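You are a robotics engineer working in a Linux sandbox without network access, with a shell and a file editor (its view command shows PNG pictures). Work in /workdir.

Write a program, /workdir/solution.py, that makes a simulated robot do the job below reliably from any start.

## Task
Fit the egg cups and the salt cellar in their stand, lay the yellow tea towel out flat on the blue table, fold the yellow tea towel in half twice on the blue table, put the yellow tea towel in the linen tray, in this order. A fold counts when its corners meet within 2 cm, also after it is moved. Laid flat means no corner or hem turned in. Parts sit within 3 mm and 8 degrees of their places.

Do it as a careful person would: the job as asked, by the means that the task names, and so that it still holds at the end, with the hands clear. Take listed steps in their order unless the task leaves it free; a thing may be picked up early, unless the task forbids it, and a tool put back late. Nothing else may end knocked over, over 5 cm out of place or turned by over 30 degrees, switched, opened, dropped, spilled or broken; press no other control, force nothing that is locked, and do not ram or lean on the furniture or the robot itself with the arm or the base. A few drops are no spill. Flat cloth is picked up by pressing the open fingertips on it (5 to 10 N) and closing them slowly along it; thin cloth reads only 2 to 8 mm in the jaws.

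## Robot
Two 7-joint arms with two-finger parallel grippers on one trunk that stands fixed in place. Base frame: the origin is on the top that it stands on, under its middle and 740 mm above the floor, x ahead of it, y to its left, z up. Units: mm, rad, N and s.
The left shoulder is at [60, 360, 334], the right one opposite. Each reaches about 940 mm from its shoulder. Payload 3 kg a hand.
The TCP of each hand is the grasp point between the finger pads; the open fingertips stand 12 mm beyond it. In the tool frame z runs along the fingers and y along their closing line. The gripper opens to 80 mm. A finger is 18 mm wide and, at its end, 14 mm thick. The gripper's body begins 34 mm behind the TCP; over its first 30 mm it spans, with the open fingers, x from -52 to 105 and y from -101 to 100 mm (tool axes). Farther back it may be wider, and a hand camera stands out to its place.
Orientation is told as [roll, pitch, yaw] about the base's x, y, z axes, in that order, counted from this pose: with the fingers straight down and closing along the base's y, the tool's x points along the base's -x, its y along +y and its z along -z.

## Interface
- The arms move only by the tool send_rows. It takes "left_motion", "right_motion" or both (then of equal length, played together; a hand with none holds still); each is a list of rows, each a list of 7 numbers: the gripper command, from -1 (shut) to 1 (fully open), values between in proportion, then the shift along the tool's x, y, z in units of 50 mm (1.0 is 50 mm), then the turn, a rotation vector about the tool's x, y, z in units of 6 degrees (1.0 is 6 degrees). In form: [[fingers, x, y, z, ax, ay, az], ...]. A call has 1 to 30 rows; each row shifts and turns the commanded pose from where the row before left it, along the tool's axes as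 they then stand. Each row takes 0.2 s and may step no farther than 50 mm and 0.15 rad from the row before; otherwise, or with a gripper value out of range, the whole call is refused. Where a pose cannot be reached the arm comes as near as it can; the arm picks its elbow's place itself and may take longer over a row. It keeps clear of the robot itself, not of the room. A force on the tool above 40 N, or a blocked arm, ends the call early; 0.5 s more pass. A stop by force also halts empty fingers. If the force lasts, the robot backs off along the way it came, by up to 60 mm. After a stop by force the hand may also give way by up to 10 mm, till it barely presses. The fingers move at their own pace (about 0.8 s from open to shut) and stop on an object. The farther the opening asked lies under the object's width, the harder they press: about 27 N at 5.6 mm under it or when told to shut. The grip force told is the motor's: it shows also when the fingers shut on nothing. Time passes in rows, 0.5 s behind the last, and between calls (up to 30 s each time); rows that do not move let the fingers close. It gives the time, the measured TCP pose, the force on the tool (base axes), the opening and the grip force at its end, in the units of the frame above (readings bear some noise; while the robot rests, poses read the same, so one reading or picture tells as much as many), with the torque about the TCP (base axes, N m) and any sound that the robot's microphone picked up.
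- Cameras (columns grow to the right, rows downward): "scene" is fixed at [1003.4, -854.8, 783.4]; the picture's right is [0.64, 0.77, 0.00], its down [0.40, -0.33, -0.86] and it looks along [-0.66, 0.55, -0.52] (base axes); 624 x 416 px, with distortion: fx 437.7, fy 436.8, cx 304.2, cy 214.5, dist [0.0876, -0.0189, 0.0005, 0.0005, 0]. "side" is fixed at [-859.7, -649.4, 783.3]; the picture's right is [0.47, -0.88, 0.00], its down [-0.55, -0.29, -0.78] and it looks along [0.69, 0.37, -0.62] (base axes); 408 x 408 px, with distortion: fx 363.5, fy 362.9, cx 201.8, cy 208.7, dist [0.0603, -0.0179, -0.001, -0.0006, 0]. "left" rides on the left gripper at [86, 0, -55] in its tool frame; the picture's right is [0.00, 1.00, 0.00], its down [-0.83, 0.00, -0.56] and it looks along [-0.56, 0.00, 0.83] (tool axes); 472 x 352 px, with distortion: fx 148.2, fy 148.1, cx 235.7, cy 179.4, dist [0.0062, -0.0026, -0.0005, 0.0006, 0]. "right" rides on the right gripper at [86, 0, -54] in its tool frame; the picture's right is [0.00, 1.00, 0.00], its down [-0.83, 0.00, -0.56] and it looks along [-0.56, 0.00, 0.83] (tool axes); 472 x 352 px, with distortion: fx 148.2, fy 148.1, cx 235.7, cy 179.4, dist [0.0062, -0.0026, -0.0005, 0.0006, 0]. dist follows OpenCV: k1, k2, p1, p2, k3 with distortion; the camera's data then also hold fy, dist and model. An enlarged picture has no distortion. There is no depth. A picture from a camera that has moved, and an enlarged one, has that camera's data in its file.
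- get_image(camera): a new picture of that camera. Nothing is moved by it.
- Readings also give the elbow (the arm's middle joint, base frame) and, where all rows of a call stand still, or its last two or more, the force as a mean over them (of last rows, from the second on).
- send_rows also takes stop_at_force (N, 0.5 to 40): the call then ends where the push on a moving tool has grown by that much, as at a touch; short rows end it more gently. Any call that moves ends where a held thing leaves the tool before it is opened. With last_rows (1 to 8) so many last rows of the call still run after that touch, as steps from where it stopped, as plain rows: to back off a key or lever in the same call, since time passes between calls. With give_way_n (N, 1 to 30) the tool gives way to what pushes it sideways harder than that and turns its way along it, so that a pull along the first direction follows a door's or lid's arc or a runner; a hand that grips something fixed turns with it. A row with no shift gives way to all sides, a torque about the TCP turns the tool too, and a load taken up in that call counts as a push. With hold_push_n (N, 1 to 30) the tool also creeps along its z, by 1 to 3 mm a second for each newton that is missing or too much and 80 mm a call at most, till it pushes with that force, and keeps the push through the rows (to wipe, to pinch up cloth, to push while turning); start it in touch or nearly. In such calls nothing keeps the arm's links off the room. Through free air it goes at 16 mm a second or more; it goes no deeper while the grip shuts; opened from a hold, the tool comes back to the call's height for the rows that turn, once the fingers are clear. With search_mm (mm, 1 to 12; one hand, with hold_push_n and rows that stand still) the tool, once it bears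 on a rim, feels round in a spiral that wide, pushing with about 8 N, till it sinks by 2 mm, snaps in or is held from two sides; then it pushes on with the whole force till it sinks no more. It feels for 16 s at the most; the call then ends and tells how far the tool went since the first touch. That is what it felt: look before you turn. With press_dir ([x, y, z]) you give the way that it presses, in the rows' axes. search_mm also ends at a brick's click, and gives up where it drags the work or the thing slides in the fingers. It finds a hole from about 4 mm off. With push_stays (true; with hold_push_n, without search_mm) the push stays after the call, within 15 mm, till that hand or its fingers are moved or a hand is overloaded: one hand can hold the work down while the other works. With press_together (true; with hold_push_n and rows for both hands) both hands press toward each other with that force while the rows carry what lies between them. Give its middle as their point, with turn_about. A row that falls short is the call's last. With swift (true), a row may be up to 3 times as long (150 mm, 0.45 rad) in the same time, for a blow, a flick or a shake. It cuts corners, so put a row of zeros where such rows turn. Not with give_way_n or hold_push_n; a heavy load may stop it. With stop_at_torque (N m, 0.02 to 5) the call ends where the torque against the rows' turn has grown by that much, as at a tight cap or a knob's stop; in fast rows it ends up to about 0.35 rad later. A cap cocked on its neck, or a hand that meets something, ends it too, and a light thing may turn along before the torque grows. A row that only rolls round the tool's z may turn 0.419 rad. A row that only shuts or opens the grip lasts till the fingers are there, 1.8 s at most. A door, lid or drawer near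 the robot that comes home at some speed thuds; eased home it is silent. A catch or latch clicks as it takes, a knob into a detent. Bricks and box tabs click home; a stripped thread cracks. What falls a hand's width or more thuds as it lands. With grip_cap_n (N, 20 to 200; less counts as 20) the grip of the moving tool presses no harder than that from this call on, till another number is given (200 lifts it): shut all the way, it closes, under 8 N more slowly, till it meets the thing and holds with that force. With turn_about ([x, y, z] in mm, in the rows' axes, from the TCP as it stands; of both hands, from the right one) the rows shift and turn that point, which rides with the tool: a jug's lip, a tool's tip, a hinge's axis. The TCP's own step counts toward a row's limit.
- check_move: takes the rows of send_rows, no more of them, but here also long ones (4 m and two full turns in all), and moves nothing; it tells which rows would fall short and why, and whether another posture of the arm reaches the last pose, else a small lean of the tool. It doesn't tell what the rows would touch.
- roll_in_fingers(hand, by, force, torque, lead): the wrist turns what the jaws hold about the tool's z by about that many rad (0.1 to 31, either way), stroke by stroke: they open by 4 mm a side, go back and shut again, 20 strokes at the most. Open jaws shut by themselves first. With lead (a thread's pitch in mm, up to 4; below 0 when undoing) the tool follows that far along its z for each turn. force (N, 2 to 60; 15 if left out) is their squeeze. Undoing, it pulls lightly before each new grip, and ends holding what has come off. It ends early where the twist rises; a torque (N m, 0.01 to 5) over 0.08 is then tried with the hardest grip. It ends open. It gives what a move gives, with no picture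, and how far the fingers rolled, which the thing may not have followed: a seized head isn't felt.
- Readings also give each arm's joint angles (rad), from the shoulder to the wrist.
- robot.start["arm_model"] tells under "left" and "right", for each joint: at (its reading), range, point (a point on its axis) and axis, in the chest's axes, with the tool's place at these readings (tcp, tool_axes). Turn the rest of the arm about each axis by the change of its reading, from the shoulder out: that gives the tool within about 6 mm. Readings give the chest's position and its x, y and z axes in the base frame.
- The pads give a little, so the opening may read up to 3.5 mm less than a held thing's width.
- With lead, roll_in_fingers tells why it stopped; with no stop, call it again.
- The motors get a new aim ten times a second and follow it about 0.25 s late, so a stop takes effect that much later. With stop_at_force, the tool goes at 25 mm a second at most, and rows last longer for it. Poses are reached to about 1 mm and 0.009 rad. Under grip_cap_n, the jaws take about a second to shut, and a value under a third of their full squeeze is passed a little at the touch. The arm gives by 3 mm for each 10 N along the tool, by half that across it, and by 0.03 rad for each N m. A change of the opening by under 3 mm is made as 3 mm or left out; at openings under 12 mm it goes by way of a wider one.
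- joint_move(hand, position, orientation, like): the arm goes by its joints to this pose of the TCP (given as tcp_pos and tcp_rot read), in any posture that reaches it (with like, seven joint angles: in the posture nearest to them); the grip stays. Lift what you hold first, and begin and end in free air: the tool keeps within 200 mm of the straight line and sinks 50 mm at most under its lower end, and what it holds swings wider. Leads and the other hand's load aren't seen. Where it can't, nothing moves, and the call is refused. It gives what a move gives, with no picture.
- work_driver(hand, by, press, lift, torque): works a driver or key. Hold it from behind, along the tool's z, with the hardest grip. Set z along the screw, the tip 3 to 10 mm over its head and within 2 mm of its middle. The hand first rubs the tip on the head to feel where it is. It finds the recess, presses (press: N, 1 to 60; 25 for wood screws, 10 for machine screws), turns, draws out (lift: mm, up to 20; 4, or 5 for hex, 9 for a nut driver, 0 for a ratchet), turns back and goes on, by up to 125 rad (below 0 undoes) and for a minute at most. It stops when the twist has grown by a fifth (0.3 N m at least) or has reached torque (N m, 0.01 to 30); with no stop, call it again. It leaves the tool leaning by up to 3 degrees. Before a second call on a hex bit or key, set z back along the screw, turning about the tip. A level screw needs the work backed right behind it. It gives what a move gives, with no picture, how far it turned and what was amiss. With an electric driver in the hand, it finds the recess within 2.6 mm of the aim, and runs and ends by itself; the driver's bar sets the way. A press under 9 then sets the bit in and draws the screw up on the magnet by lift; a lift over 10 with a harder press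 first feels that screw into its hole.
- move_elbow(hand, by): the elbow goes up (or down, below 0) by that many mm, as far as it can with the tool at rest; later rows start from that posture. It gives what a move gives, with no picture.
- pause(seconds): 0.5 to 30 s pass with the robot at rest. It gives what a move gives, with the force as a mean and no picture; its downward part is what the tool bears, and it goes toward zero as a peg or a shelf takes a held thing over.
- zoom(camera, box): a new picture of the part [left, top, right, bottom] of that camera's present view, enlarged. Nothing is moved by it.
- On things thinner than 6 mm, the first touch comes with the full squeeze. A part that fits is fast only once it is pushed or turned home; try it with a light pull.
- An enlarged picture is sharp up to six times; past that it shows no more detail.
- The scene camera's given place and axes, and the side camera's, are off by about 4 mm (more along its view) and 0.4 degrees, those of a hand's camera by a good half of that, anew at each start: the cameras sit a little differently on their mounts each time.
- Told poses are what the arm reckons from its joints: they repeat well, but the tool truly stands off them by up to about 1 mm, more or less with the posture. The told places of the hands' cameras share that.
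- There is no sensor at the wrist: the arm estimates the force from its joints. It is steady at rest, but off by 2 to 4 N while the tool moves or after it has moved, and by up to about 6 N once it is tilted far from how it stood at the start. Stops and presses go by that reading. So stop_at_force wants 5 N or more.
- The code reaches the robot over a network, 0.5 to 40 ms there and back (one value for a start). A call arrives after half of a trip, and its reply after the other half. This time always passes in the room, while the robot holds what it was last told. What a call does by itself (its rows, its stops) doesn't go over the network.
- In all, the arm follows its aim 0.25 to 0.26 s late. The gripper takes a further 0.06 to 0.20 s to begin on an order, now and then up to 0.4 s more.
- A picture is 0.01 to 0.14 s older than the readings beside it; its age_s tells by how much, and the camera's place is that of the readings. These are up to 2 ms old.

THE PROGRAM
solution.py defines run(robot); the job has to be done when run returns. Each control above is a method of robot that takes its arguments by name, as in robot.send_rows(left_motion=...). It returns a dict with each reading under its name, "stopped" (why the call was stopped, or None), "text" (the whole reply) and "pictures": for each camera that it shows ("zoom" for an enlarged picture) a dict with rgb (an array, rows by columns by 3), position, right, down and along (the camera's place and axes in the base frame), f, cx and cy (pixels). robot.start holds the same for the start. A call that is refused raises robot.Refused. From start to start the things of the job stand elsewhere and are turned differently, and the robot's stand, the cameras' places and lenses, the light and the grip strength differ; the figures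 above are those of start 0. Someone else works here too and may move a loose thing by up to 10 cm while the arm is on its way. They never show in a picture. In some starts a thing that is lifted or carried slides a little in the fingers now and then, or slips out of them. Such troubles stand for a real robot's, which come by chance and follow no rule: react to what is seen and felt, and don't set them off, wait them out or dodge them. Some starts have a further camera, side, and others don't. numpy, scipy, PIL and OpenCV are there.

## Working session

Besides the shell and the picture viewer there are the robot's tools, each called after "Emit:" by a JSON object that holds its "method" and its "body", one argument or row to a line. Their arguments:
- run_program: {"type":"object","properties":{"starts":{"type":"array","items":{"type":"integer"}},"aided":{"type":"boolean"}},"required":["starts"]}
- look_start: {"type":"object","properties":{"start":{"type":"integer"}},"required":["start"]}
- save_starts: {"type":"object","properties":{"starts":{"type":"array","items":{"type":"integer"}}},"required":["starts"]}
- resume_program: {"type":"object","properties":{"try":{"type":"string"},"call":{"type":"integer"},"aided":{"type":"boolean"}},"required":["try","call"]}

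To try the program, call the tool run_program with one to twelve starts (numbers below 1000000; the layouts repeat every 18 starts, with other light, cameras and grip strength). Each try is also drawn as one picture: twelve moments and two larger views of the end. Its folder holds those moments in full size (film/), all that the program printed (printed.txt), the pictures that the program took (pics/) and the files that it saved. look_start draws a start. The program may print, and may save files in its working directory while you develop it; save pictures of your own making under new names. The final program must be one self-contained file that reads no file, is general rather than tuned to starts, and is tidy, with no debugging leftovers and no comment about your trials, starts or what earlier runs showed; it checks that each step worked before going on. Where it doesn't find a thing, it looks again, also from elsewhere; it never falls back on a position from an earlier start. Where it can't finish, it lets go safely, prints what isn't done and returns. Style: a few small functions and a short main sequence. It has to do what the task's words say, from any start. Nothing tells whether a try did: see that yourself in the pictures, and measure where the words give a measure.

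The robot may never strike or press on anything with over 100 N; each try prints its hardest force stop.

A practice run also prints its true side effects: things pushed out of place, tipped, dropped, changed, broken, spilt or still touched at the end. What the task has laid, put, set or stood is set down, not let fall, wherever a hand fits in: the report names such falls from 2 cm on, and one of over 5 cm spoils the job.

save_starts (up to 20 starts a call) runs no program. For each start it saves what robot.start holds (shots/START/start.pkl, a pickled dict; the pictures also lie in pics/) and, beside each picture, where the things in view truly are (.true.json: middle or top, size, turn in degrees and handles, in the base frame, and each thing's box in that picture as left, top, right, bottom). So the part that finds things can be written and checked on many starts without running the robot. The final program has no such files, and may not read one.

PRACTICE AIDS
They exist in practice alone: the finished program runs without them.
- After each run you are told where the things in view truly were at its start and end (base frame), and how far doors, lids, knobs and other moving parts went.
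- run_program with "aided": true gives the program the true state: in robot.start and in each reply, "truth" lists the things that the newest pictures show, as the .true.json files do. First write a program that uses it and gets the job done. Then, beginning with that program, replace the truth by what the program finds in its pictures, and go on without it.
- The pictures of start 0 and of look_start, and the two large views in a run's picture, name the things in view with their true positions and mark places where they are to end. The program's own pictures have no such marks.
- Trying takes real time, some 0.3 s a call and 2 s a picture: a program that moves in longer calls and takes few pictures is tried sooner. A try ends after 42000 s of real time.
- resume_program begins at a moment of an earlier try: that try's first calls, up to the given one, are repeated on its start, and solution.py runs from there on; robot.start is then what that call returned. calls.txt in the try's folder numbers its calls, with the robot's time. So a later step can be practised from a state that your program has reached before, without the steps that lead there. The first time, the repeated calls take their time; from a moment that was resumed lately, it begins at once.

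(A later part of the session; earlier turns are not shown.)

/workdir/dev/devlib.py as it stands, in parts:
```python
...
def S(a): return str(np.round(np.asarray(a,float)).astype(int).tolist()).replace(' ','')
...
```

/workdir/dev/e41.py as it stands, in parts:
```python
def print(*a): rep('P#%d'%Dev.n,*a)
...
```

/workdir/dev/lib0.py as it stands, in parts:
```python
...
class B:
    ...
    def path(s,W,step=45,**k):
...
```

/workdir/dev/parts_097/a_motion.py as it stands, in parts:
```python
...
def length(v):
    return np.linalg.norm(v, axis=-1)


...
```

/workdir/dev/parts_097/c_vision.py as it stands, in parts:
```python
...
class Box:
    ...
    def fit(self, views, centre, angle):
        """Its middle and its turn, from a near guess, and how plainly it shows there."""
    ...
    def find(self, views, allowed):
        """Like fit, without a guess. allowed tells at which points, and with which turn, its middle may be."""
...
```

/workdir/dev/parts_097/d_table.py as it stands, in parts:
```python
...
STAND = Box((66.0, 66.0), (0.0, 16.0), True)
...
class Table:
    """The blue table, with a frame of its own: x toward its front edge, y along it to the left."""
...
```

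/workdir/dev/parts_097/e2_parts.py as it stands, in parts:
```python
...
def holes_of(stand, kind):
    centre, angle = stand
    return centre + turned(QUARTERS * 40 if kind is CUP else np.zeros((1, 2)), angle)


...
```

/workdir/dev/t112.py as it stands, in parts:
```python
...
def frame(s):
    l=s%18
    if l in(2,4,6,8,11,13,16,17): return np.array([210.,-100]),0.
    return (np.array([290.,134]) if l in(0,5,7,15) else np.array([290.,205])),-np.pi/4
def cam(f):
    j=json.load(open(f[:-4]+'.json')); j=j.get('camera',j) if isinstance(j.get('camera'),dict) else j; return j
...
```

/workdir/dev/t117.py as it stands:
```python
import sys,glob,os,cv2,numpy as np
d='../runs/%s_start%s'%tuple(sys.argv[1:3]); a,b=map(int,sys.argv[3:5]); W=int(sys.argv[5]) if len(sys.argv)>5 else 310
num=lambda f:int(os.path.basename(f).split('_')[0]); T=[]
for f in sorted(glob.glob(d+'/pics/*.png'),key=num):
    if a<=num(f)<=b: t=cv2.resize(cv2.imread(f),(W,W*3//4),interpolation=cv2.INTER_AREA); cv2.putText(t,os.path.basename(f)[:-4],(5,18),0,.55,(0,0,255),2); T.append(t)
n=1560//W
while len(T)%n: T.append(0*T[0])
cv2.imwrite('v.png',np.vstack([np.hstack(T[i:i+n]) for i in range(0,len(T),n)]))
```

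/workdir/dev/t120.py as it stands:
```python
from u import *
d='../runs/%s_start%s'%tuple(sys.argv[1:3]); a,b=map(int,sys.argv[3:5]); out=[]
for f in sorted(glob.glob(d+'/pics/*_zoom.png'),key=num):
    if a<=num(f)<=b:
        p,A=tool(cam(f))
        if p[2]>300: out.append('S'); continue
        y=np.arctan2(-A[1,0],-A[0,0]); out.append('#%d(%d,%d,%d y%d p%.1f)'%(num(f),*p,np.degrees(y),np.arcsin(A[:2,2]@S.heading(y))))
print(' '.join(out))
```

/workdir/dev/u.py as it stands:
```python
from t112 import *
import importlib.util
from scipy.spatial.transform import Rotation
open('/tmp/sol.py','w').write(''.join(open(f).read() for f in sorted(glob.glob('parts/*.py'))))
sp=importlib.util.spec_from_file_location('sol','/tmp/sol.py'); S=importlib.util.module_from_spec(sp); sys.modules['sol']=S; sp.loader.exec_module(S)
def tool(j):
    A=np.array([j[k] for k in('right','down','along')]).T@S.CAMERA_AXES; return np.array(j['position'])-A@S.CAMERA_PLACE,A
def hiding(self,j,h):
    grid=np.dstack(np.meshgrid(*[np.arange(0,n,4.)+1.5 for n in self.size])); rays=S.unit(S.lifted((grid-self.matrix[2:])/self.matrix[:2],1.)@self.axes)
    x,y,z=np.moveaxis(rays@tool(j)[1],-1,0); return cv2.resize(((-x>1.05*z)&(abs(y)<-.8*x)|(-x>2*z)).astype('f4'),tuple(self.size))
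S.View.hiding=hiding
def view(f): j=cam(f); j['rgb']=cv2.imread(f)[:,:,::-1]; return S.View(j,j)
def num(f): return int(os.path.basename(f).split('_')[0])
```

```bash
cd /workdir/dev; cat ../runs/097_start284/printed.txt | sort | uniq -c; awk '{printf "%s:%s ", $1, substr($4,1,2)}' ../runs/097_start284/calls.txt | cut -c1-1500; echo; python3 t120.py 097 284 0 260; python3 t117.py 097 284 0 200 260; cat parts/b_arm.py
```

```text
      1 Looking again, because a hand cannot get to its place
      1 Looking again, because something is in the way over the hole
     10 Looking again, because the arm cannot bring an egg cup to its place
      2 Looking again, because the part is not in the fingers
      1 The job is not done: not all the parts sit in their stand
1:jo 2:jo 3:zo 4:jo 5:jo 6:ch 7:zo 8:se 9:se 10:se 11:se 12:jo 13:jo 14:ch 15:se 16:se 17:se 18:se 19:jo 20:ch 21:zo 22:se 23:se 24:se 25:se 26:se 27:se 28:se 29:se 30:se 31:zo 32:jo 33:jo 34:ch 35:zo 36:se 37:se 38:se 39:se 40:jo 41:jo 42:ch 43:se 44:se 45:se 46:se 47:jo 48:jo 49:ch 50:zo 51:se 52:se 53:se 54:se 55:jo 56:jo 57:ch 58:se 59:se 60:se 61:se 62:jo 63:jo 64:ch 65:zo 66:se 67:se 68:se 69:se 70:jo 71:ch 72:se 73:se 74:se 75:se 76:jo 77:ch 78:zo 79:se 80:se 81:se 82:se 83:jo 84:jo 85:ch 86:jo 87:jo 88:jo 89:jo 90:jo 91:jo 92:jo 93:jo 94:jo 95:jo 96:jo 97:jo 98:jo 99:jo 100:jo 101:jo 102:jo 103:jo 104:ch 105:se 106:se 107:se 108:se 109:jo 110:jo 111:zo 112:jo 113:zo 114:jo 115:jo 116:zo 117:jo 118:jo 119:jo 120:jo 121:jo 122:zo 123:jo 124:jo 125:jo 126:jo 127:ch 128:se 129:zo 130:se 131:zo 132:jo 133:jo 134:jo 135:ch 136:zo 137:se 138:se 139:se 140:se 141:jo 142:jo 143:ch 144:jo 145:jo 146:jo 147:jo 148:jo 149:jo 150:jo 151:jo 152:jo 153:jo 154:jo 155:jo 156:ch 157:se 158:se 159:se 160:se 161:jo 162:jo 163:zo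 164:jo 165:zo 166:jo 167:zo 168:jo 169:jo 170:zo 171:jo 172:jo 173:jo 174:jo 175:zo 176:jo 177:jo 178:jo 179:jo 180:jo 181:ch 182:se 183:zo 184:se 185:zo 186:jo 187:jo 188:jo 189:ch 190:zo 191:se 192:se 193:se 194:se 195:jo 196:jo 197:ch 198:jo 199:jo 200:jo 201:jo 202:jo 203:jo 204:jo 205:jo 206:jo 207:jo 208:jo 209:jo 210:jo 211:jo 212:jo 213:jo 214:ch 215:se 216:se 217:se 218:se 219:jo 220:jo 221:zo 222:jo 223:zo 224:jo 225:zo 226:jo 227:jo 228:zo 229:jo 230:j

S #9(272,-176,141 y149 p0.0) #26(190,-223,107 y-164 p0.0) #39(207,-187,134 y-164 p0.0) #44(92,-93,124 y89 p0.0) #62(187,-29,124 y164 p0.0) #81(294,-31,124 y-164 p0.0) #96(301,-12,125 y120 p0.4) S S S S #178(440,153,150 y-29 p0.0) #180(399,84,150 y-29 p0.0) #187(321,14,124 y-179 p0.4) S S S S S #259(330,124,150 y60 p0.0)


# ---------------------------------------------------------------- the arms' postures

JOINT_LOW = np.array([-2.862, -1.728, -2.862, 0.105, -2.862, -0.576, -3.648])
JOINT_HIGH = np.array([2.862, 1.728, 2.862, 3.037, 2.862, 3.124, 2.077])
UPPER_ARM, FOREARM, KINK, WRIST, HAND = 316.0, 384.0, 82.5, 88.0, 207.0

# Balls that cover the gripper's body, its cameras and its open fingers: tool x, y, z and radius.
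HAND_BALLS = np.array([(0, y, -62, 33) for y in (-70, -35, 0, 35, 70)]
                      + [(-34, 0, -52, 24), (88, 0, -56, 26), (50, 0, -80, 20), (0, 0, -115, 46)]
                      + [(0, y, -120, 28) for y in (-62, 62)]
                      + [(0, y, z, 12) for y in (-38, 38) for z in (-22, 0)], float)
# Balls that cover the mast, its bracket and the arms' feet: base x, y, z and radius.
MAST_BALLS = np.array([(10 - 0.21 * z, 0, z, 24) for z in range(130, 1100, 40)]
                      + [(x, 0, 92, 35) for x in (-88, -45, 0, 42)] + [(0, 0, 22, 48)], float)
FOOT_BALLS = np.array([(0, 0, z, 62) for z in (90, 140, 190, 240)]
                      + [(0, 0, 25, 74), (-60, 0, 70, 72), (-90, 50, 0, 55), (-90, -50, 0, 55)], float)


def dot(a, b):
    return (a * b).sum(-1, keepdims=True)


def postures(hand, poses, last_joint):
    """The joint angles that reach the poses with those angles of the last joint: four ways each, NaN for none."""
    mirror = np.array([1.0, -SIDE[hand], 1.0])
    axes = axes_of(poses)
    q7 = np.asarray(last_joint, float)[:, None, None, None]
    along = (axes[..., 2] * mirror)[..., None, None, None, :]
    out = (-axes[..., 0] * mirror)[..., None, None, None, :] * np.cos(q7) \
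        - SIDE[hand] * (axes[..., 1] * mirror)[..., None, None, None, :] * np.sin(q7)
    span = ((poses[..., :3] - SHOULDER[hand]) * mirror)[..., None, None, None, :] - HAND * along - WRIST * out
    upper, lower = np.hypot(UPPER_ARM, KINK), np.hypot(FOREARM, KINK)
    with np.errstate(invalid="ignore"):
        q4 = np.arctan(KINK / UPPER_ARM) + np.arctan(KINK / FOREARM) \
            + np.arccos((dot(span, span) - upper ** 2 - lower ** 2) / (2 * upper * lower))
        ahead = FOREARM + UPPER_ARM * np.cos(q4) + KINK * np.sin(q4)
        q6 = np.arctan2(dot(span, out), dot(span, along)) + np.array([1.0, -1.0])[:, None, None] \
            * np.arccos(ahead / np.hypot(dot(span, out), dot(span, along)))
    fore = along * np.cos(q6) + out * np.sin(q6)
    under = (span - ahead * fore) / (KINK * np.cos(q4) - KINK - UPPER_ARM * np.sin(q4))
    arm = fore * np.cos(q4) - under * np.sin(q4)
    hinge = np.cross(fore, under)
    knuckle = np.cross(out, along)
    q5 = np.arctan2(dot(np.cross(hinge, knuckle), fore), dot(hinge, knuckle))
    flip = np.array([1.0, -1.0])[:, None]
    q2 = flip * np.arccos(np.clip(arm[..., 2:], -1, 1))
    q1 = np.arctan2(flip * arm[..., 1:2], flip * arm[..., :1])
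    pivot = np.concatenate([-np.sin(q1), np.cos(q1), 0 * q1], -1)
    q3 = np.arctan2(dot(np.cross(pivot, hinge), arm), dot(pivot, hinge))
    joints = np.concatenate(np.broadcast_arrays(q1, q2, q3, q4, q5, wrap(q6, 1.3), q7), -1)
    return joints.reshape(*np.shape(poses)[:-1], -1, 7)


def links(hand, joints):
    """An arm in its postures: the TCP, the tool's axes, and balls that cover it from the shoulder to the wrist."""
    q = np.moveaxis(np.asarray(joints, float), -1, 0)[..., None]
    c, s, mirror = np.cos(q), np.sin(q), np.array([1.0, -SIDE[hand], 1.0])
    radial = np.concatenate([c[0], s[0], 0 * c[0]], -1)
    pivot = np.cross(UP, radial)
    arm = UP * c[1] + radial * s[1]
    hinge = pivot * c[2] + np.cross(arm, pivot) * s[2]
    front = np.cross(hinge, arm)
    fore, under = arm * c[3] + front * s[3], front * c[3] - arm * s[3]
    knuckle = hinge * c[4] + np.cross(fore, hinge) * s[4]
    below = np.cross(knuckle, fore)
    along, out = fore * c[5] + below * s[5], fore * s[5] - below * c[5]
    axes = np.stack([knuckle * s[6] - out * c[6], -SIDE[hand] * (knuckle * c[6] + out * s[6]), along], -1)
    elbow = UPPER_ARM * arm + KINK * front
    wrist = elbow - KINK * under + FOREARM * fore
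    flange = wrist + WRIST * out
    centres, radii = zip(
        (70 * pivot, 60), (-70 * pivot, 60), (90 * arm, 58), (160 * arm, 58), (235 * arm + 15 * front, 60),
        (elbow + 52 * hinge, 58), (elbow - 52 * hinge, 58), (wrist - 300 * fore + 15 * under, 60),
        (wrist - 230 * fore, 56), (wrist - 160 * fore + 60 * knuckle, 40), (wrist - 95 * fore + 85 * knuckle, 36),
        (wrist + 75 * knuckle, 54), (wrist, 52), (flange - 35 * along, 48), (flange + 30 * along, 48))
    return ((flange + HAND * along) * mirror + SHOULDER[hand], axes * mirror[:, None],
            lifted(np.stack(centres, -2) * mirror + SHOULDER[hand], radii))


def hand_balls(tcp, axes):
    return lifted(tcp[..., None, :] + HAND_BALLS[:, :3] @ np.swapaxes(axes, -1, -2), HAND_BALLS[:, 3])


def arm_balls(hand, joints):
    tcp, axes, balls = links(hand, joints)
    return np.concatenate([balls, hand_balls(tcp, axes)], -2)


def gap(balls, others):
    """The least distance between two sets of balls."""
    a, b = balls[..., :3], others[..., :3]
    squared = dot(a, a) + np.swapaxes(dot(b, b), -1, -2) - 2 * a @ np.swapaxes(b, -1, -2)
    return (np.sqrt(np.maximum(squared, 0)) - balls[..., 3:] - np.swapaxes(others[..., 3:], -1, -2)).min((-1, -2))


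def foot_balls(hand):
    return FOOT_BALLS + [*SHOULDER[hand][:2], 0.0, 0.0]
```

View /workdir/dev/v.png

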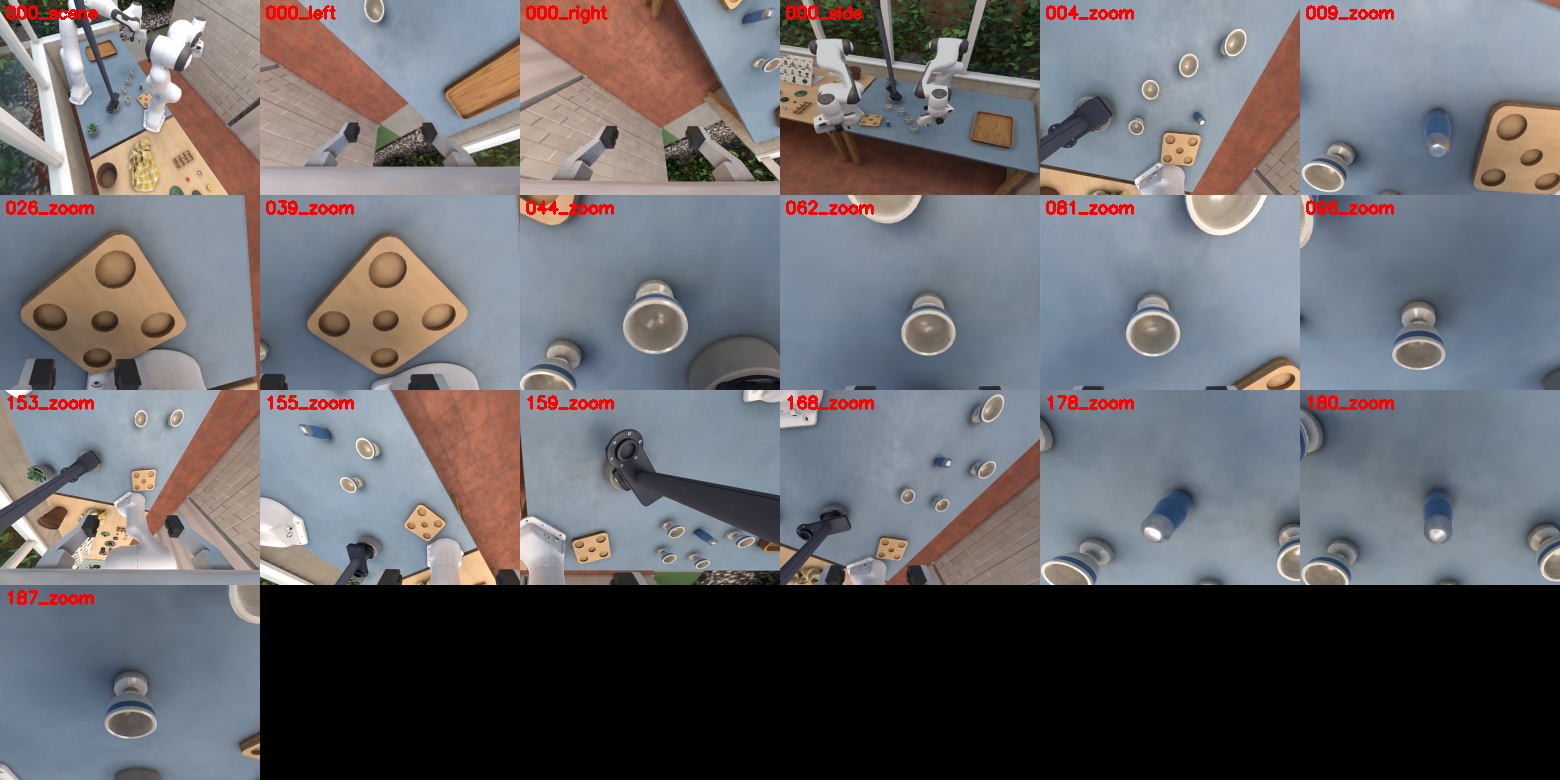

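```bash
cd /workdir/dev; cat > t121.py <<'E'
from u import *
for d in sorted(glob.glob('../runs/09[467]_start*')):
    s=int(d.split('start')[1])
    if frame(s)[1]==0: continue
    fs=sorted(glob.glob(d+'/pics/*_zoom.png'),key=num); T=S.Table(*frame(s)); out=[]
    c,a,pl=S.STAND.find([view(fs[0])],lambda g,_: S.length(g-[200,-270])<130); c0=c
    for i,f in enumerate(fs[:9]):
        t=tool(cam(f))[0]
        if abs(t[2]-108)<3 and abs(tool(cam(fs[i+1]))[0][2]-135)<4:
            c1,a1,_=S.STAND.fit([view(f)],c,a); t2=tool(cam(fs[i+1]))[0]; c2,a2,_=S.STAND.fit([view(fs[i+1])],c1+(t2-t)[:2],a1)
            H=lambda c,a: S.length(S.holes_of((c,a),S.CUP)-[60,-360]).min()
            print(s,'L%d'%(s%18),c1.round(),'%.0f'%np.degrees(a1),'finger',(t2-t)[:2].round(),'stand',(c2-c1).round(),'turn %.0f'%np.degrees(a2-a1),'hole %.0f -> %.0f'%(H(c1,a1),H(c2,a2))); break
    else: print(s,'L%d'%(s%18),c.round(),'no ease, hole %.0f'%S.length(S.holes_of((c,a),S.CUP)-[60,-360]).min())
E
time python3 t121.py
```

```text
192 L12 [ 221. -278.] -30 finger [33. 22.] stand [34. 18.] turn 2 hole 126 -> 164
212 L14 [ 163. -254.] -36 finger [20. 40.] stand [20. 35.] turn 2 hole 108 -> 147
234 L0 [ 223. -323.] -31 finger [42.  2.] stand [32. 18.] turn -3 hole 111 -> 147
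253 L1 [ 149. -245.] -47 finger [35. 20.] stand [31. 22.] turn -2 hole 105 -> 141
257 L5 [ 234. -293.] -54 finger [17. 11.] stand [16.  9.] turn 0 hole 141 -> 160
261 L9 [ 229. -262.] -24 finger [19. 16.] stand [19. 12.] turn 4 hole 140 -> 162
273 L3 [ 195. -261.] -32 finger [24. 34.] stand [23. 33.] turn -0 hole 118 -> 158
275 L5 [ 236. -293.] -54 finger [17. 10.] stand [19.  8.] turn 0 hole 142 -> 163
277 L7 [ 235. -251.] 0 finger [9. 3.] stand [3. 1.] turn 0 hole 152 -> 155
279 L9 [ 225. -260.] -24 finger [18. 17.] stand [19. 17.] turn -0 hole 138 -> 163
280 L10 [ 160. -253.] -43 finger [33. 28.] stand [43. 18.] turn 15 hole 113 -> 140
282 L12 [ 222. -277.] -30 finger [32. 21.] stand [17.  9.] turn -0 hole 127 -> 147
284 L14 [ 165. -254.] -36 finger [17. 37.] stand [20. 17.] turn 10 hole 109 -> 127
285 L15 [ 231. -331.] -47 finger [41. 13.] stand [41. 12.] turn 1 hole 119 -> 161
288 L0 [ 223. -324.] -30 finger [43.  1.] stand [39.  1.] turn 0 hole 110 -> 149
289 L1 [ 152. -247.] -46 finger [35. 20.] stand [36. 23.] turn 1 hole 107 -> 150
291 L3 [ 198. -264.] -32 finger [32. 31.] stand [30. 29.] turn -0 hole 117 -> 159
293 L5 [ 235. -296.] -54 finger [16. 12.] stand [13. 11.] turn 0 hole 139 -> 156
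295 L7 [ 238. -254.] 0 finger [9. 6.] stand [7. 5.] turn 1 hole 153 -> 161
297 L9 [ 224. -265.] -25 finger [22. 15.] stand [18. 11.] turn -0 hole 134 -> 155
298 L10 [ 159. -249.] -43 finger [33. 27.] stand [31. 26.] turn 0 hole 115 -> 153
300 L12 [ 221. -278.] -30 finger [31. 20.] stand [31. 18.] turn 0 hole 126 -> 161
real	0m11.094s
user	0m10.019s
sys	0m1.216s
```

```bash
cd /workdir/dev; grep -l "find_lying\|fit_lying" t*.py | tail -4; f=$(grep -l "find_lying\|fit_lying" t*.py | xargs ls -t | head -1); cat $f; grep -h "^lie cup" ../runs/0[89]*/rep.txt | wc -l; python3 t120.py 097 289 100 700; python3 t120.py 097 297 100 330
```

```text
t33.py
t36.py
t79.py
from ld import *
import time,re
for s in range(18):
    tr={}
    for f in glob.glob('/workdir/shots/%d/pics/*.true.json'%s):
        j=json.load(open(f)); j=j if isinstance(j,list) else j.get('things',j)
        for t in j: tr.setdefault(t['name'],[t])
    T=tab(tr); t=tr['egg cup stand'][0]; stand=np.array(t['centre'][:2]),np.radians(t['yaw']); out=[]
    for mv in((0,0),(0,95)):
        centre=stand[0]+np.array(mv)@T.axes; shifts=lattice((-110,-110),(111,111),2.0).reshape(-1,2)
        nearness = NEAREST_HOLE - length(holes_of((centre,stand[1]), CUP) + shifts[:, None] - SHOULDER["right"][:2]).min(1)
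        faults = np.c_[length(shifts), nearness, length(shifts) - 42, T.of(centre + shifts) - STAND_LIMIT]
        out.append(shifts[np.argmin(np.maximum(0, faults) @ [1, 3, 5, 10, 10])]@T.axes.T)
    print(s,T.of(stand[0]).round(),*np.round(out),end=' | ')
print()
fs=sorted(glob.glob('/workdir/runs/0[678]*_start*/s*_pick_up_fallen_*.png'))
class St(Setting):
    def __init__(s,st): s.stand=st
for a,b in list(zip(fs[::2],fs[1::2])):
    V=[loadv(a),loadv(b)]; tr=V[1][2]; h={'l':'left','r':'right'}[b[-5]]; xy=np.array(V[1][1][h+'_tcp_pos'][:2])
    d,kind,t=min([(length(t['centre'][:2]-xy),k,t) for k,nm in((CUP,'banded egg cup'),(SALT,'blue salt cellar')) for t in tr.get(nm,[])],key=lambda x:x[0])
    e=tr['egg cup stand'][0]; t0=time.time(); views=[v[0] for v in V]
    G=St((np.array(e['centre'][:2]),np.radians(e['yaw']))).lying(kind,views,lattice(xy-39,xy+40,3.))
    F=[kind.fit_lying(views,g.lie) for g in G[:2]]
    print(a.split('/')[3][-3:],kind.name[-3:],'tilt',t.get('tilt'),['%.2f e%d r%.1f'%(p,length(l[:3]-t['centre']),l[4]) for l,p in F],end=' | ')
81
#104(361,-104,149 y-75 p0.0) #106(285,-125,150 y-74 p-0.0) S S S #135(339,-92,149 y-165 p0.0) #137(318,-15,149 y-165 p0.0) #141(164,-58,125 y-165 p0.4) #149(182,-283,133 y-119 p0.4) #150(182,-283,133 y-119 p0.4) #152(186,-280,70 y-119 p0.4) #161(441,-81,124 y-60 p0.2) #169(130,-224,132 y-89 p0.2) #170(130,-224,132 y-89 p0.2) #172(129,-221,70 y-89 p0.2) #177(130,-219,70 y-89 p0.2) #181(129,-221,70 y-90 p0.2) #192(-171,-73,124 y-164 p-0.8) S S S S #221(-133,-103,149 y-149 p-0.3) #223(-172,-34,149 y-150 p-0.3) S S S S S #250(-133,-103,149 y-150 p-0.3) #252(-173,-34,149 y-149 p-0.3) S S S S S #282(-133,-103,149 y-149 p-0.3) #284(-173,-34,149 y-150 p-0.3) S S S S S S #314(-133,-104,149 y-150 p-0.3) #316(-173,-34,149 y-149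 p-0.3) S S S S S S #350(-199,-101,149 y-179 p-0.6) #352(-198,-21,149 y179 p-0.6) S S S #384(257,-130,149 y-75 p0.0) #386(179,-150,150 y-74 p0.0) S S S S S S S #422(-228,-97,149 y135 p0.0) #424(-170,-41,149 y134 p0.0) S S S #472(176,-133,149 y-15 p-0.3) #474(157,-210,149 y-14 p-0.3) #479(217,-95,149 y-30 p-0.0) #481(176,-164,149 y-29 p0.0) S S S S #519(378,42,149 y-45 p0.0) #521(321,-14,149 y-44 p-0.0) #524(447,-87,124 y45 p0.0) #532(193,-182,131 y15 p0.0) #533(193,-183,131 y14 p0.0) #535(187,-180,71 y15 p0.0) #543(436,43,124 y60 p-0.0) #552(244,-236,132 y0 p0.0) #553(244,-236,132 y0 p0.0) #555(243,-236,71 y0 p0.0) #562(305,-16,141 y15 p0.2) #571(187,-237,149 y-134 p0.2) #572(187,-237,149 y-134 p0.2) #574(187,-235,87 y-135 p0.2) S S S S #603(647,291,298 y-134 p0.0) #604(344,-11,299 y45 p0.0) #636(648,290,298 y-134 p0.0) #637(344,-11,299 y44 p0.0) #656(436,85,299 y45 p-0.0) S S S
#102(224,-199,133 y-75 p0.0) #103(224,-199,133 y-75 p0.0) #106(224,-198,70 y-75 p0.0) #120(-156,-102,124 y-150 p-0.8) S S S #149(347,-300,149 y-149 p0.0) #151(307,-229,149 y-150 p0.0) S S S #174(228,-218,149 y89 p0.0) #176(307,-218,148 y89 p0.0) S S S #200(325,-139,149 y-15 p0.0) #202(305,-216,148 y-15 p0.0) S S S #225(323,-141,149 y-15 p0.0) #227(302,-219,149 y-15 p0.0) S S S #252(362,-192,149 y-75 p0.0) #254(284,-213,148 y-75 p0.0) S S S #279(376,-201,149 y-75 p0.0) #281(300,-222,149 y-75 p0.0) S S S #306(318,-287,149 y-150 p0.0) #308(279,-218,149 y-150 p0.0) S
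```

```bash
cd /workdir/dev; python3 t117.py 097 289 100 480 195
```

```text
(no output)
```

View /workdir/dev/v.png

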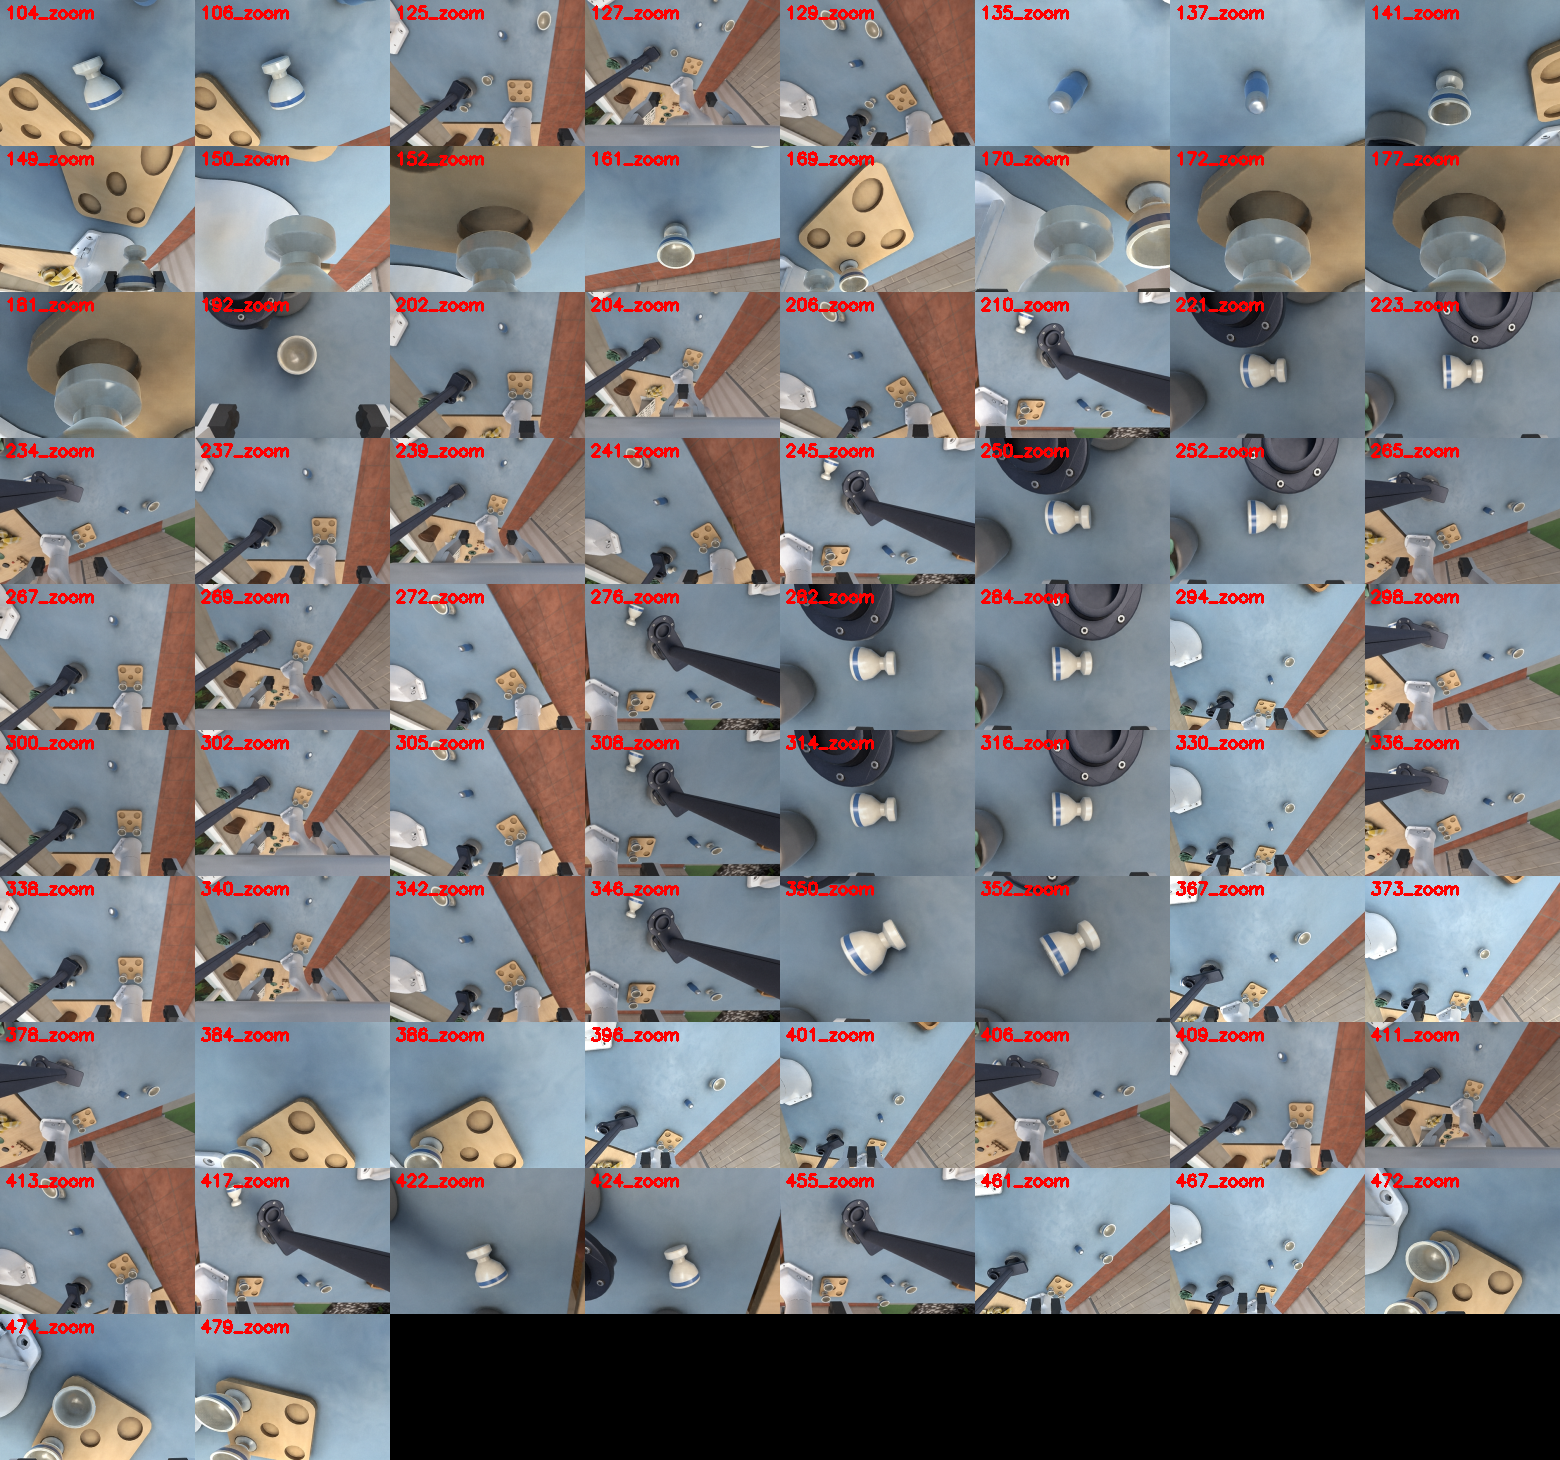

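```bash
cd /workdir/dev; head -3 ../runs/097_start297/printed.txt; cat > t122.py <<'E'
from u import *
for d in sorted(glob.glob('../runs/09[2467]_start*')):
    s=int(d.split('start')[1]); fs=sorted(glob.glob(d+'/pics/*_zoom.png'),key=num); out=[]
    for i,f in enumerate(fs[:-1]):
        t,A=tool(cam(f)); p=np.arccos(-A[2,2])*np.sign(A[:2,2]@-A[:2,0])
        if abs(t[2]-124.5)<2.5 and abs(p)>.5:
            t2,A2=tool(cam(fs[i+1])); out.append('#%d %s p%.1f y%d ->z%d'%(num(f),(t[:2]+85*A[:2,2]).round(),p,np.degrees(np.arctan2(-A[1,0],-A[0,0])),t2[2]))
    if out: print(s,'L%d'%(s%18),out,open(d+'/printed.txt').read().count('not in the fingers'))
E
python3 t122.py; grep -h -B8 "^took" ../runs/0[6-9]*/log.txt | grep -E "^took|^options" | awk '/^options/{o=$2 $3} /^took/{print o, $6}' | sort | uniq -c | sort -k2 | tail -5; python3 t117.py 097 297 118 135 390
```

```text
Looking again, because the part is not in the fingers
Looking again, because the part is not in the fingers
Looking again, because the part is not in the fingers
253 L1 ['#103 [-113.  -54.] p-1.0 y-150 ->z124'] 0
257 L5 ['#155 [ -79. -188.] p-0.6 y44 ->z380'] 0
261 L9 ['#73 [103.  11.] p-1.0 y-15 ->z124', '#119 [-100.  -72.] p-0.8 y-134 ->z125'] 0
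272 L2 ['#71 [ 198. -373.] p-1.0 y0 ->z125'] 0
275 L5 ['#157 [ -82. -185.] p-0.8 y165 ->z123'] 0
279 L9 ['#101 [101.  10.] p-1.0 y-14 ->z124', '#145 [-103.  -73.] p-1.0 y-89 ->z124'] 0
282 L12 ['#92 [ 34. -93.] p-0.8 y-29 ->z124'] 0
289 L1 ['#192 [-113.  -58.] p-0.8 y-164 ->z380'] 5
293 L5 ['#140 [ -76. -188.] p-0.6 y44 ->z124'] 0
297 L9 ['#73 [100.  12.] p-1.0 y-14 ->z124', '#120 [-104.  -72.] p-0.8 y-150 ->z379'] 13
     15 [('r',np.float64(0.8), 45.1
      7 [('r',np.float64(0.8), 45.2
      3 [('r',np.float64(0.8), 45.3
      4 [('r',np.float64(0.8), 45.4
      5 [('r',np.float64(0.8), 45.5/workdir/dev/t122.py:5: RuntimeWarning: invalid value encountered in arccos
  t,A=tool(cam(f)); p=np.arccos(-A[2,2])*np.sign(A[:2,2]@-A[:2,0])
```

View /workdir/dev/v.png

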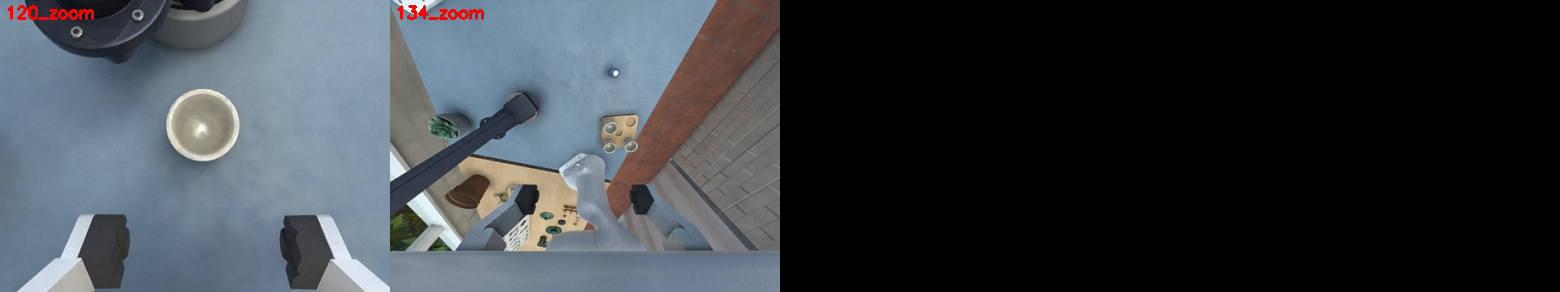

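```bash
cd /workdir/dev; cat > t123.py <<'E'
import sys,glob,os
d='../runs/%s_start%s'%tuple(sys.argv[1:3]); n=int(sys.argv[3])
ns=sorted(int(os.path.basename(f).split('_')[0]) for f in glob.glob(d+'/pics/*_zoom.png')); k=ns.index(n)
L=open(d+'/calls.txt').read().split('\n'); z=[i for i,l in enumerate(L) if 'zoom' in l]; print('\n'.join(l[:200] for l in L[z[k]-3:z[k+1]+1]))
E
python3 t123.py 097 297 120; python3 t123.py 097 289 192;  python3 t123.py 097 289 223; python3 t123.py 094 261 119; grep -h -A3 "^close" ../runs/0[89]*/log.txt | head -5; for f in ../runs/0[6-9]*/log.txt; do grep -H -B9 "P#.*not in the fingers" $f | grep -E "send_rows|joint_mov" | tail -4 | cut -c9-130; done | tail -60
```

```text
96 142.9 s joint_move
97 144.1 s joint_move
98 144.1 s check_move
99 144.1 s zoom
100 145.5 s send_rows
101 147.8 s send_rows
102 149.2 s send_rows
103 150.7 s send_rows
104 155.6 s send_rows
105 157.7 s joint_move
106 159.5 s joint_move
107 161.3 s joint_move
108 167.2 s joint_move
109 174.8 s joint_move
110 174.8 s zoom
154 365.9 s joint_move
155 367.8 s joint_move
156 367.9 s check_move
157 367.9 s zoom
158 369.3 s send_rows
159 371.6 s send_rows
160 373.3 s send_rows
161 374.6 s send_rows
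162 375.4 s send_rows
163 379.6 s joint_move
164 381.1 s joint_move
165 383.6 s joint_move
166 383.6 s zoom
180 452.5 s send_rows
181 452.5 s zoom
182 453.4 s send_rows
183 453.5 s zoom
184 460.8 s joint_move
185 462.2 s joint_move
186 462.3 s check_move
187 463.3 s send_rows
188 464.0 s send_rows
189 465.6 s send_rows
190 470.2 s joint_move
191 471.7 s joint_move
192 473.2 s joint_move
193 475.0 s joint_move
194 475.0 s zoom
95 146.1 s joint_move
96 147.3 s joint_move
97 147.3 s check_move
98 147.4 s zoom
99 148.8 s send_rows
100 151.1 s send_rows
101 152.7 s send_rows
102 154.2 s send_rows
103 157.2 s joint_move
104 159.5 s joint_move
105 161.7 s joint_move
106 164.7 s joint_move
107 166.9 s joint_move
108 169.0 s joint_move
109 169.0 s check_move
110 172.9 s send_rows
111 174.9 s send_rows
112 175.9 s send_rows
113 177.4 s send_rows
114 180.3 s joint_move
115 181.9 s joint_move
116 181.9 s check_move
117 182.0 s zoom
close [-3.4,1.1] [0.8,-5.8]
#7 send_rows t 15.6 r [223.7 -309.7 86.1 150.0 -19.9 11.3] F[0,-2,1] w66.0/0.1 q[-0.01,0.2,-0.16,2.53,0.22,0.81,-2.98] e[201,-375,628] 
#8 send_rows t 17.9 r [209.0 -300.5 45.1 150.1 -19.9 11.3] F[1,0,1] w66.0/0.1 q[-0.02,0.29,-0.13,2.57,0.28,0.69,-3.02] e[228,-374,614] 
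#9 send_rows t 19.6 r [208.2 -300.6 45.3 150.1 -19.9 11.3] F[1,-1,1] w45.1/21.7 q[-0.02,0.29,-0.13,2.57,0.28,0.68,-3.02] e[227,-374,614] 
--
087_start209/log.txt-#46 send_rows t 60.9 r [38.7 -379.6 88.9 -135.1 7.9 7.9] F[0,0,0] w65.8/0.0 q[-0.56,0.14,-0.47,2.81,-
087_start209/log.txt-#47 send_rows t 63.3 r [45.4 -373.8 44.8 -135.1 7.9 7.9] F[0,0,2] w65.8/0.1 q[-1.43,0.27,0.29,2.92,-1
087_start209/log.txt-#48 send_rows t 64.6 r [44.9 -374.0 44.6 -135.1 7.9 7.8] F[0,0,2] w0.0/19.8 q[-1.43,0.27,0.29,2.92,-1
087_start209/log.txt-#49 send_rows t 66.2 r [34.2 -384.4 125.2 -135.1 8.1 7.9] F[-1,0,0] w0.0/19.6 q[-0.46,0.02,-0.51,2.76
087_start212/log.txt-#184 send_rows t 301.9 r [137.8 -1.7 106.5 270.0 -0.0 0.1] F[0,0,0] w51.8/0.1 q[0.97,0.41,-0.01,2.15,
087_start212/log.txt-#185 send_rows t 304.2 r [137.7 -2.2 61.9 270.0 -0.0 0.1] F[0,1,2] w51.8/0.1 q[0.96,0.51,-0.0,2.14,0.
087_start212/log.txt-#186 send_rows t 305.5 r [137.6 -2.2 61.9 270.1 -0.0 0.1] F[0,1,1] w0.0/23.9 q[0.96,0.51,-0.0,2.14,0.
087_start212/log.txt-#187 send_rows t 306.9 r [121.4 0.3 142.0 270.1 0.1 0.1] F[1,0,1] w0.0/24.0 q[1.0,0.35,-0.01,2.14,0.0
088_start215/log.txt-#114 send_rows t 175.1 r [152.7 -518.2 90.1 -90.1 -0.1 0.2] F[-2,1,1] w66.4/0.1 q[-1.46,0.17,0.68,2.7
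088_start215/log.txt-#115 send_rows t 177.4 r [152.9 -518.3 45.3 -90.0 0.0 0.2] F[0,0,-1] w66.4/0.2 q[-1.27,0.33,0.44,2.65
088_start215/log.txt-#116 send_rows t 179.1 r [152.8 -518.3 45.4 -90.0 0.0 0.2] F[0,0,-1] w43.2/20.5 q[-1.27,0.33,0.44,2.6
088_start215/log.txt-#117 send_rows t 180.3 r [151.9 -515.7 123.1 -90.0 0.3 0.1] F[-2,0,0] w5.2/0.1 q[-1.5,0.01,0.79,2.72,
088_start216/log.txt-#143 send_rows t 239.4 l [12.7 -194.8 88.9 -0.9 -11.9 0.2] F[1,-2,0] w65.9/0.0 q[1.04,0.14,0.23,2.63,
088_start216/log.txt-#144 send_rows t 241.7 l [3.5 -195.0 44.7 -1.0 -11.9 0.3] F[1,-2,0] w65.9/0.1 q[0.98,0.27,0.28,2.64,0
088_start216/log.txt-#145 send_rows t 243.3 l [3.6 -194.9 44.7 -1.0 -11.9 0.3] F[1,-2,0] w45.1/35.0 q[0.98,0.27,0.28,2.64,
088_start216/log.txt-#146 send_rows t 244.6 l [19.9 -195.1 123.7 -0.4 -11.3 -0.0] F[2,-1,-2] w4.0/0.2 q[0.94,0.04,0.33,2.6
088_start227/log.txt-#124 send_rows t 226.9 r [-7.6 -479.5 45.1 0.1 11.4 0.0] F[1,-3,0] w66.2/0.1 q[-2.02,0.33,0.5,2.83,-1
088_start227/log.txt-#125 send_rows t 228.5 r [-7.6 -479.5 45.1 0.1 11.4 0.0] F[1,-3,0] w44.8/23.2 q[-2.02,0.33,0.5,2.83,-
088_start227/log.txt-#126 send_rows t 230.1 r [-16.6 -476.7 106.1 -0.1 11.8 -0.2] F[2,-2,1] w0.0/12.8 q[-1.0,0.09,-0.41,2.
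088_start227/log.txt-#127 send_rows t 230.8 r [-21.8 -476.2 125.2 -0.2 11.6 0.3] F[1,-1,0] w0.0/13.8 q[-0.94,0.03,-0.44,2.
088_start235/log.txt-#179 send_rows t 313.6 l [226.2 -5.2 90.1 45.1 -0.2 0.2] F[1,-1,2] w65.9/0.1 q[0.73,0.31,-0.04,2.39,0
088_start235/log.txt-#180 send_rows t 315.9 l [226.2 -4.7 44.7 45.1 -0.2 0.2] F[-1,0,1] w65.9/0.2 q[0.73,0.43,-0.03,2.37,0
088_start235/log.txt-#181 send_rows t 317.5 l [226.3 -4.7 44.8 45.1 -0.2 0.2] F[-1,1,1] w43.3/44.0 q[0.73,0.43,-0.03,2.37,
088_start235/log.txt-#182 send_rows t 318.9 l [228.1 -8.0 124.6 45.1 -0.1 0.3] F[0,1,-2] w0.4/0.1 q[0.74,0.23,-0.04,2.39,0
093_start240/log.txt-#7 send_rows t 15.2 r [244.8 -481.0 87.0 150.0 -19.8 11.5] F[0,3,1] w66.0/0.1 q[-0.45,0.37,-0.06,2.23
093_start240/log.txt-#8 send_rows t 17.6 r [229.7 -472.5 45.4 150.0 -19.9 11.5] F[-2,0,0] w66.0/0.0 q[-0.46,0.44,-0.05,2.2
093_start240/log.txt-#9 send_rows t 19.5 r [229.2 -472.2 45.3 150.0 -19.9 11.5] F[-2,0,0] w45.1/28.1 q[-0.46,0.43,-0.05,2.
093_start240/log.txt-#10 send_rows t 21.2 r [256.6 -485.0 124.9 150.0 -19.9 11.5] F[-3,0,-1] w20.0/0.0 q[-0.46,0.32,-0.04,
093_start250/log.txt-#8 send_rows t 19.8 r [99.2 -367.6 45.4 44.7 16.4 16.1] F[1,-1,-2] w65.9/0.1 q[-1.55,0.51,0.55,2.65,-
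093_start250/log.txt-#9 send_rows t 21.4 r [98.4 -368.1 45.6 44.6 16.5 16.1] F[1,-1,-1] w43.3/41.9 q[-1.55,0.51,0.55,2.65,
093_start250/log.txt-#10 send_rows t 22.7 r [78.2 -386.7 119.6 44.5 16.5 16.0] F[0,0,-2] w11.8/0.0 q[-1.52,0.2,0.49,2.69,-
093_start250/log.txt-#11 send_rows t 23.4 r [75.9 -388.7 124.6 44.6 16.5 16.0] F[0,0,-2] w0.0/32.5 q[-1.52,0.18,0.48,2.69,
093_start253/log.txt-#185 send_rows t 384.9 l [311.4 -91.3 90.5 75.0 0.3 -0.1] F[0,1,1] w66.0/0.0 q[0.86,0.48,0.0,2.08,-0.
093_start253/log.txt-#186 send_rows t 387.3 l [311.6 -91.5 46.0 75.0 0.3 -0.1] F[0,0,2] w66.0/0.1 q[0.86,0.59,0.0,2.06,-0.
093_start253/log.txt-#187 send_rows t 388.9 l [311.5 -91.5 45.9 75.0 0.3 -0.1] F[0,0,2] w45.4/29.2 q[0.86,0.59,0.0,2.06,-0
093_start253/log.txt-#188 send_rows t 390.3 l [309.3 -90.4 124.8 75.0 -0.1 -0.1] F[1,-1,0] w15.8/0.0 q[0.85,0.41,0.0,2.09,
094_start192/log.txt-#34 send_rows t 57.3 l [155.8 -270.7 88.3 -180.0 -11.4 0.1] F[0,0,3] w66.0/0.1 q[1.01,0.34,0.2,2.32,0
094_start192/log.txt-#35 send_rows t 59.6 l [146.8 -270.9 44.4 -180.0 -11.4 0.1] F[1,1,2] w66.0/0.0 q[1.02,0.43,0.2,2.33,-
094_start192/log.txt-#36 send_rows t 61.2 l [146.8 -271.0 44.6 -180.4 -11.4 0.2] F[1,1,3] w45.3/26.7 q[1.02,0.43,0.2,2.33,
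094_start192/log.txt-#37 send_rows t 62.6 l [164.6 -273.2 124.0 -179.9 -11.3 0.1] F[0,2,0] w7.1/0.1 q[0.97,0.27,0.24,2.29,
094_start234/log.txt-#217 send_rows t 403.2 l [336.9 -287.4 65.7 48.4 -14.9 -17.4] F[1,-3,1] w4.6/35.9 q[1.04,0.96,0.09,1.
094_start234/log.txt-#218 send_rows t 404.3 l [337.0 -287.4 63.6 48.4 -15.0 -17.3] F[2,-2,2] w4.6/36.0 q[1.04,0.96,0.09,1.
094_start234/log.txt-#219 send_rows t 405.2 l [337.0 -287.5 63.5 48.4 -15.0 -17.3] F[2,-3,1] w16.6/0.0 q[1.04,0.96,0.09,1.
094_start234/log.txt-#220 send_rows t 406.5 l [359.1 -262.1 143.5 48.4 -15.3 -17.4] F[-2,-1,1] w16.6/0.1 q[1.0,0.9,0.08,1.
094_start240/log.txt-#255 send_rows t 527.9 r [168.0 -82.6 86.8 165.1 -21.9 6.0] F[-1,2,0] w66.0/0.1 q[0.35,0.15,0.07,2.61
094_start240/log.txt-#256 send_rows t 530.2 r [151.8 -78.1 45.5 165.0 -22.0 6.0] F[1,-1,2] w66.0/0.0 q[0.35,0.26,0.1,2.62,
094_start240/log.txt-#257 send_rows t 531.5 r [151.6 -78.3 45.3 165.1 -22.0 5.9] F[1,-1,2] w0.0/22.2 q[0.35,0.26,0.1,2.62,
094_start240/log.txt-#258 send_rows t 533.0 r [182.3 -87.8 125.7 165.0 -22.0 6.0] F[-1,-1,3] w0.0/22.1 q[0.32,0.07,0.07,2.
094_start257/log.txt-#117 send_rows t 188.7 l [-34.3 -471.5 81.0 -269.5 0.2 -34.2] F[-2,-2,0] w65.6/0.0 q[0.9,0.72,0.61,2.
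094_start257/log.txt-#118 send_rows t 191.0 l [-34.4 -496.7 44.2 -269.7 0.1 -34.2] F[0,-1,1] w65.6/0.1 q[0.89,0.89,0.67,2.
094_start257/log.txt-#119 send_rows t 192.6 l [-34.5 -496.8 44.1 -269.7 0.1 -34.2] F[0,-1,1] w43.5/38.4 q[0.89,0.89,0.67,2
094_start257/log.txt-#120 send_rows t 194.5 l [-36.0 -450.6 124.7 -270.0 -0.0 -34.4] F[-2,-2,-1] w33.3/0.0 q[1.06,0.51,0.3
095_start255/log.txt-#41 send_rows t 65.9 l [62.3 -354.9 89.2 -164.8 -11.6 -2.9] F[0,0,0] w66.5/0.1 q[0.34,0.52,1.04,2.45,
095_start255/log.txt-#42 send_rows t 68.2 l [53.7 -357.1 45.1 -164.6 -11.6 -2.9] F[0,0,0] w66.5/0.1 q[0.48,0.61,0.87,2.44,
095_start255/log.txt-#43 send_rows t 69.6 l [53.1 -357.0 45.1 -164.6 -11.6 -2.9] F[0,0,-1] w45.2/36.9 q[0.48,0.61,0.87,2.4
095_start255/log.txt-#44 send_rows t 70.9 l [74.4 -352.8 125.6 -164.7 -11.2 -3.1] F[-2,0,0] w38.8/0.0 q[0.23,0.45,1.17,2.4
095_start258/log.txt-#26 send_rows t 42.3 r [115.4 -405.8 45.0 -74.7 6.0 -21.9] F[0,0,1] w66.0/0.1 q[0.9,0.59,-0.82,2.71,2
095_start258/log.txt-#27 send_rows t 43.9 r [115.3 -405.8 44.7 -74.7 6.0 -21.9] F[0,0,1] w44.7/23.5 q[0.9,0.59,-0.82,2.71,
095_start258/log.txt-#28 send_rows t 45.2 r [108.9 -384.0 103.2 -74.7 6.1 -22.2] F[0,-1,-2] w0.0/18.9 q[1.09,0.31,-0.99,2.
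095_start258/log.txt-#29 send_rows t 46.1 r [105.4 -371.9 125.3 -74.6 6.1 -22.3] F[2,0,-1] w0.0/18.6 q[1.28,0.18,-1.14,2.8
```

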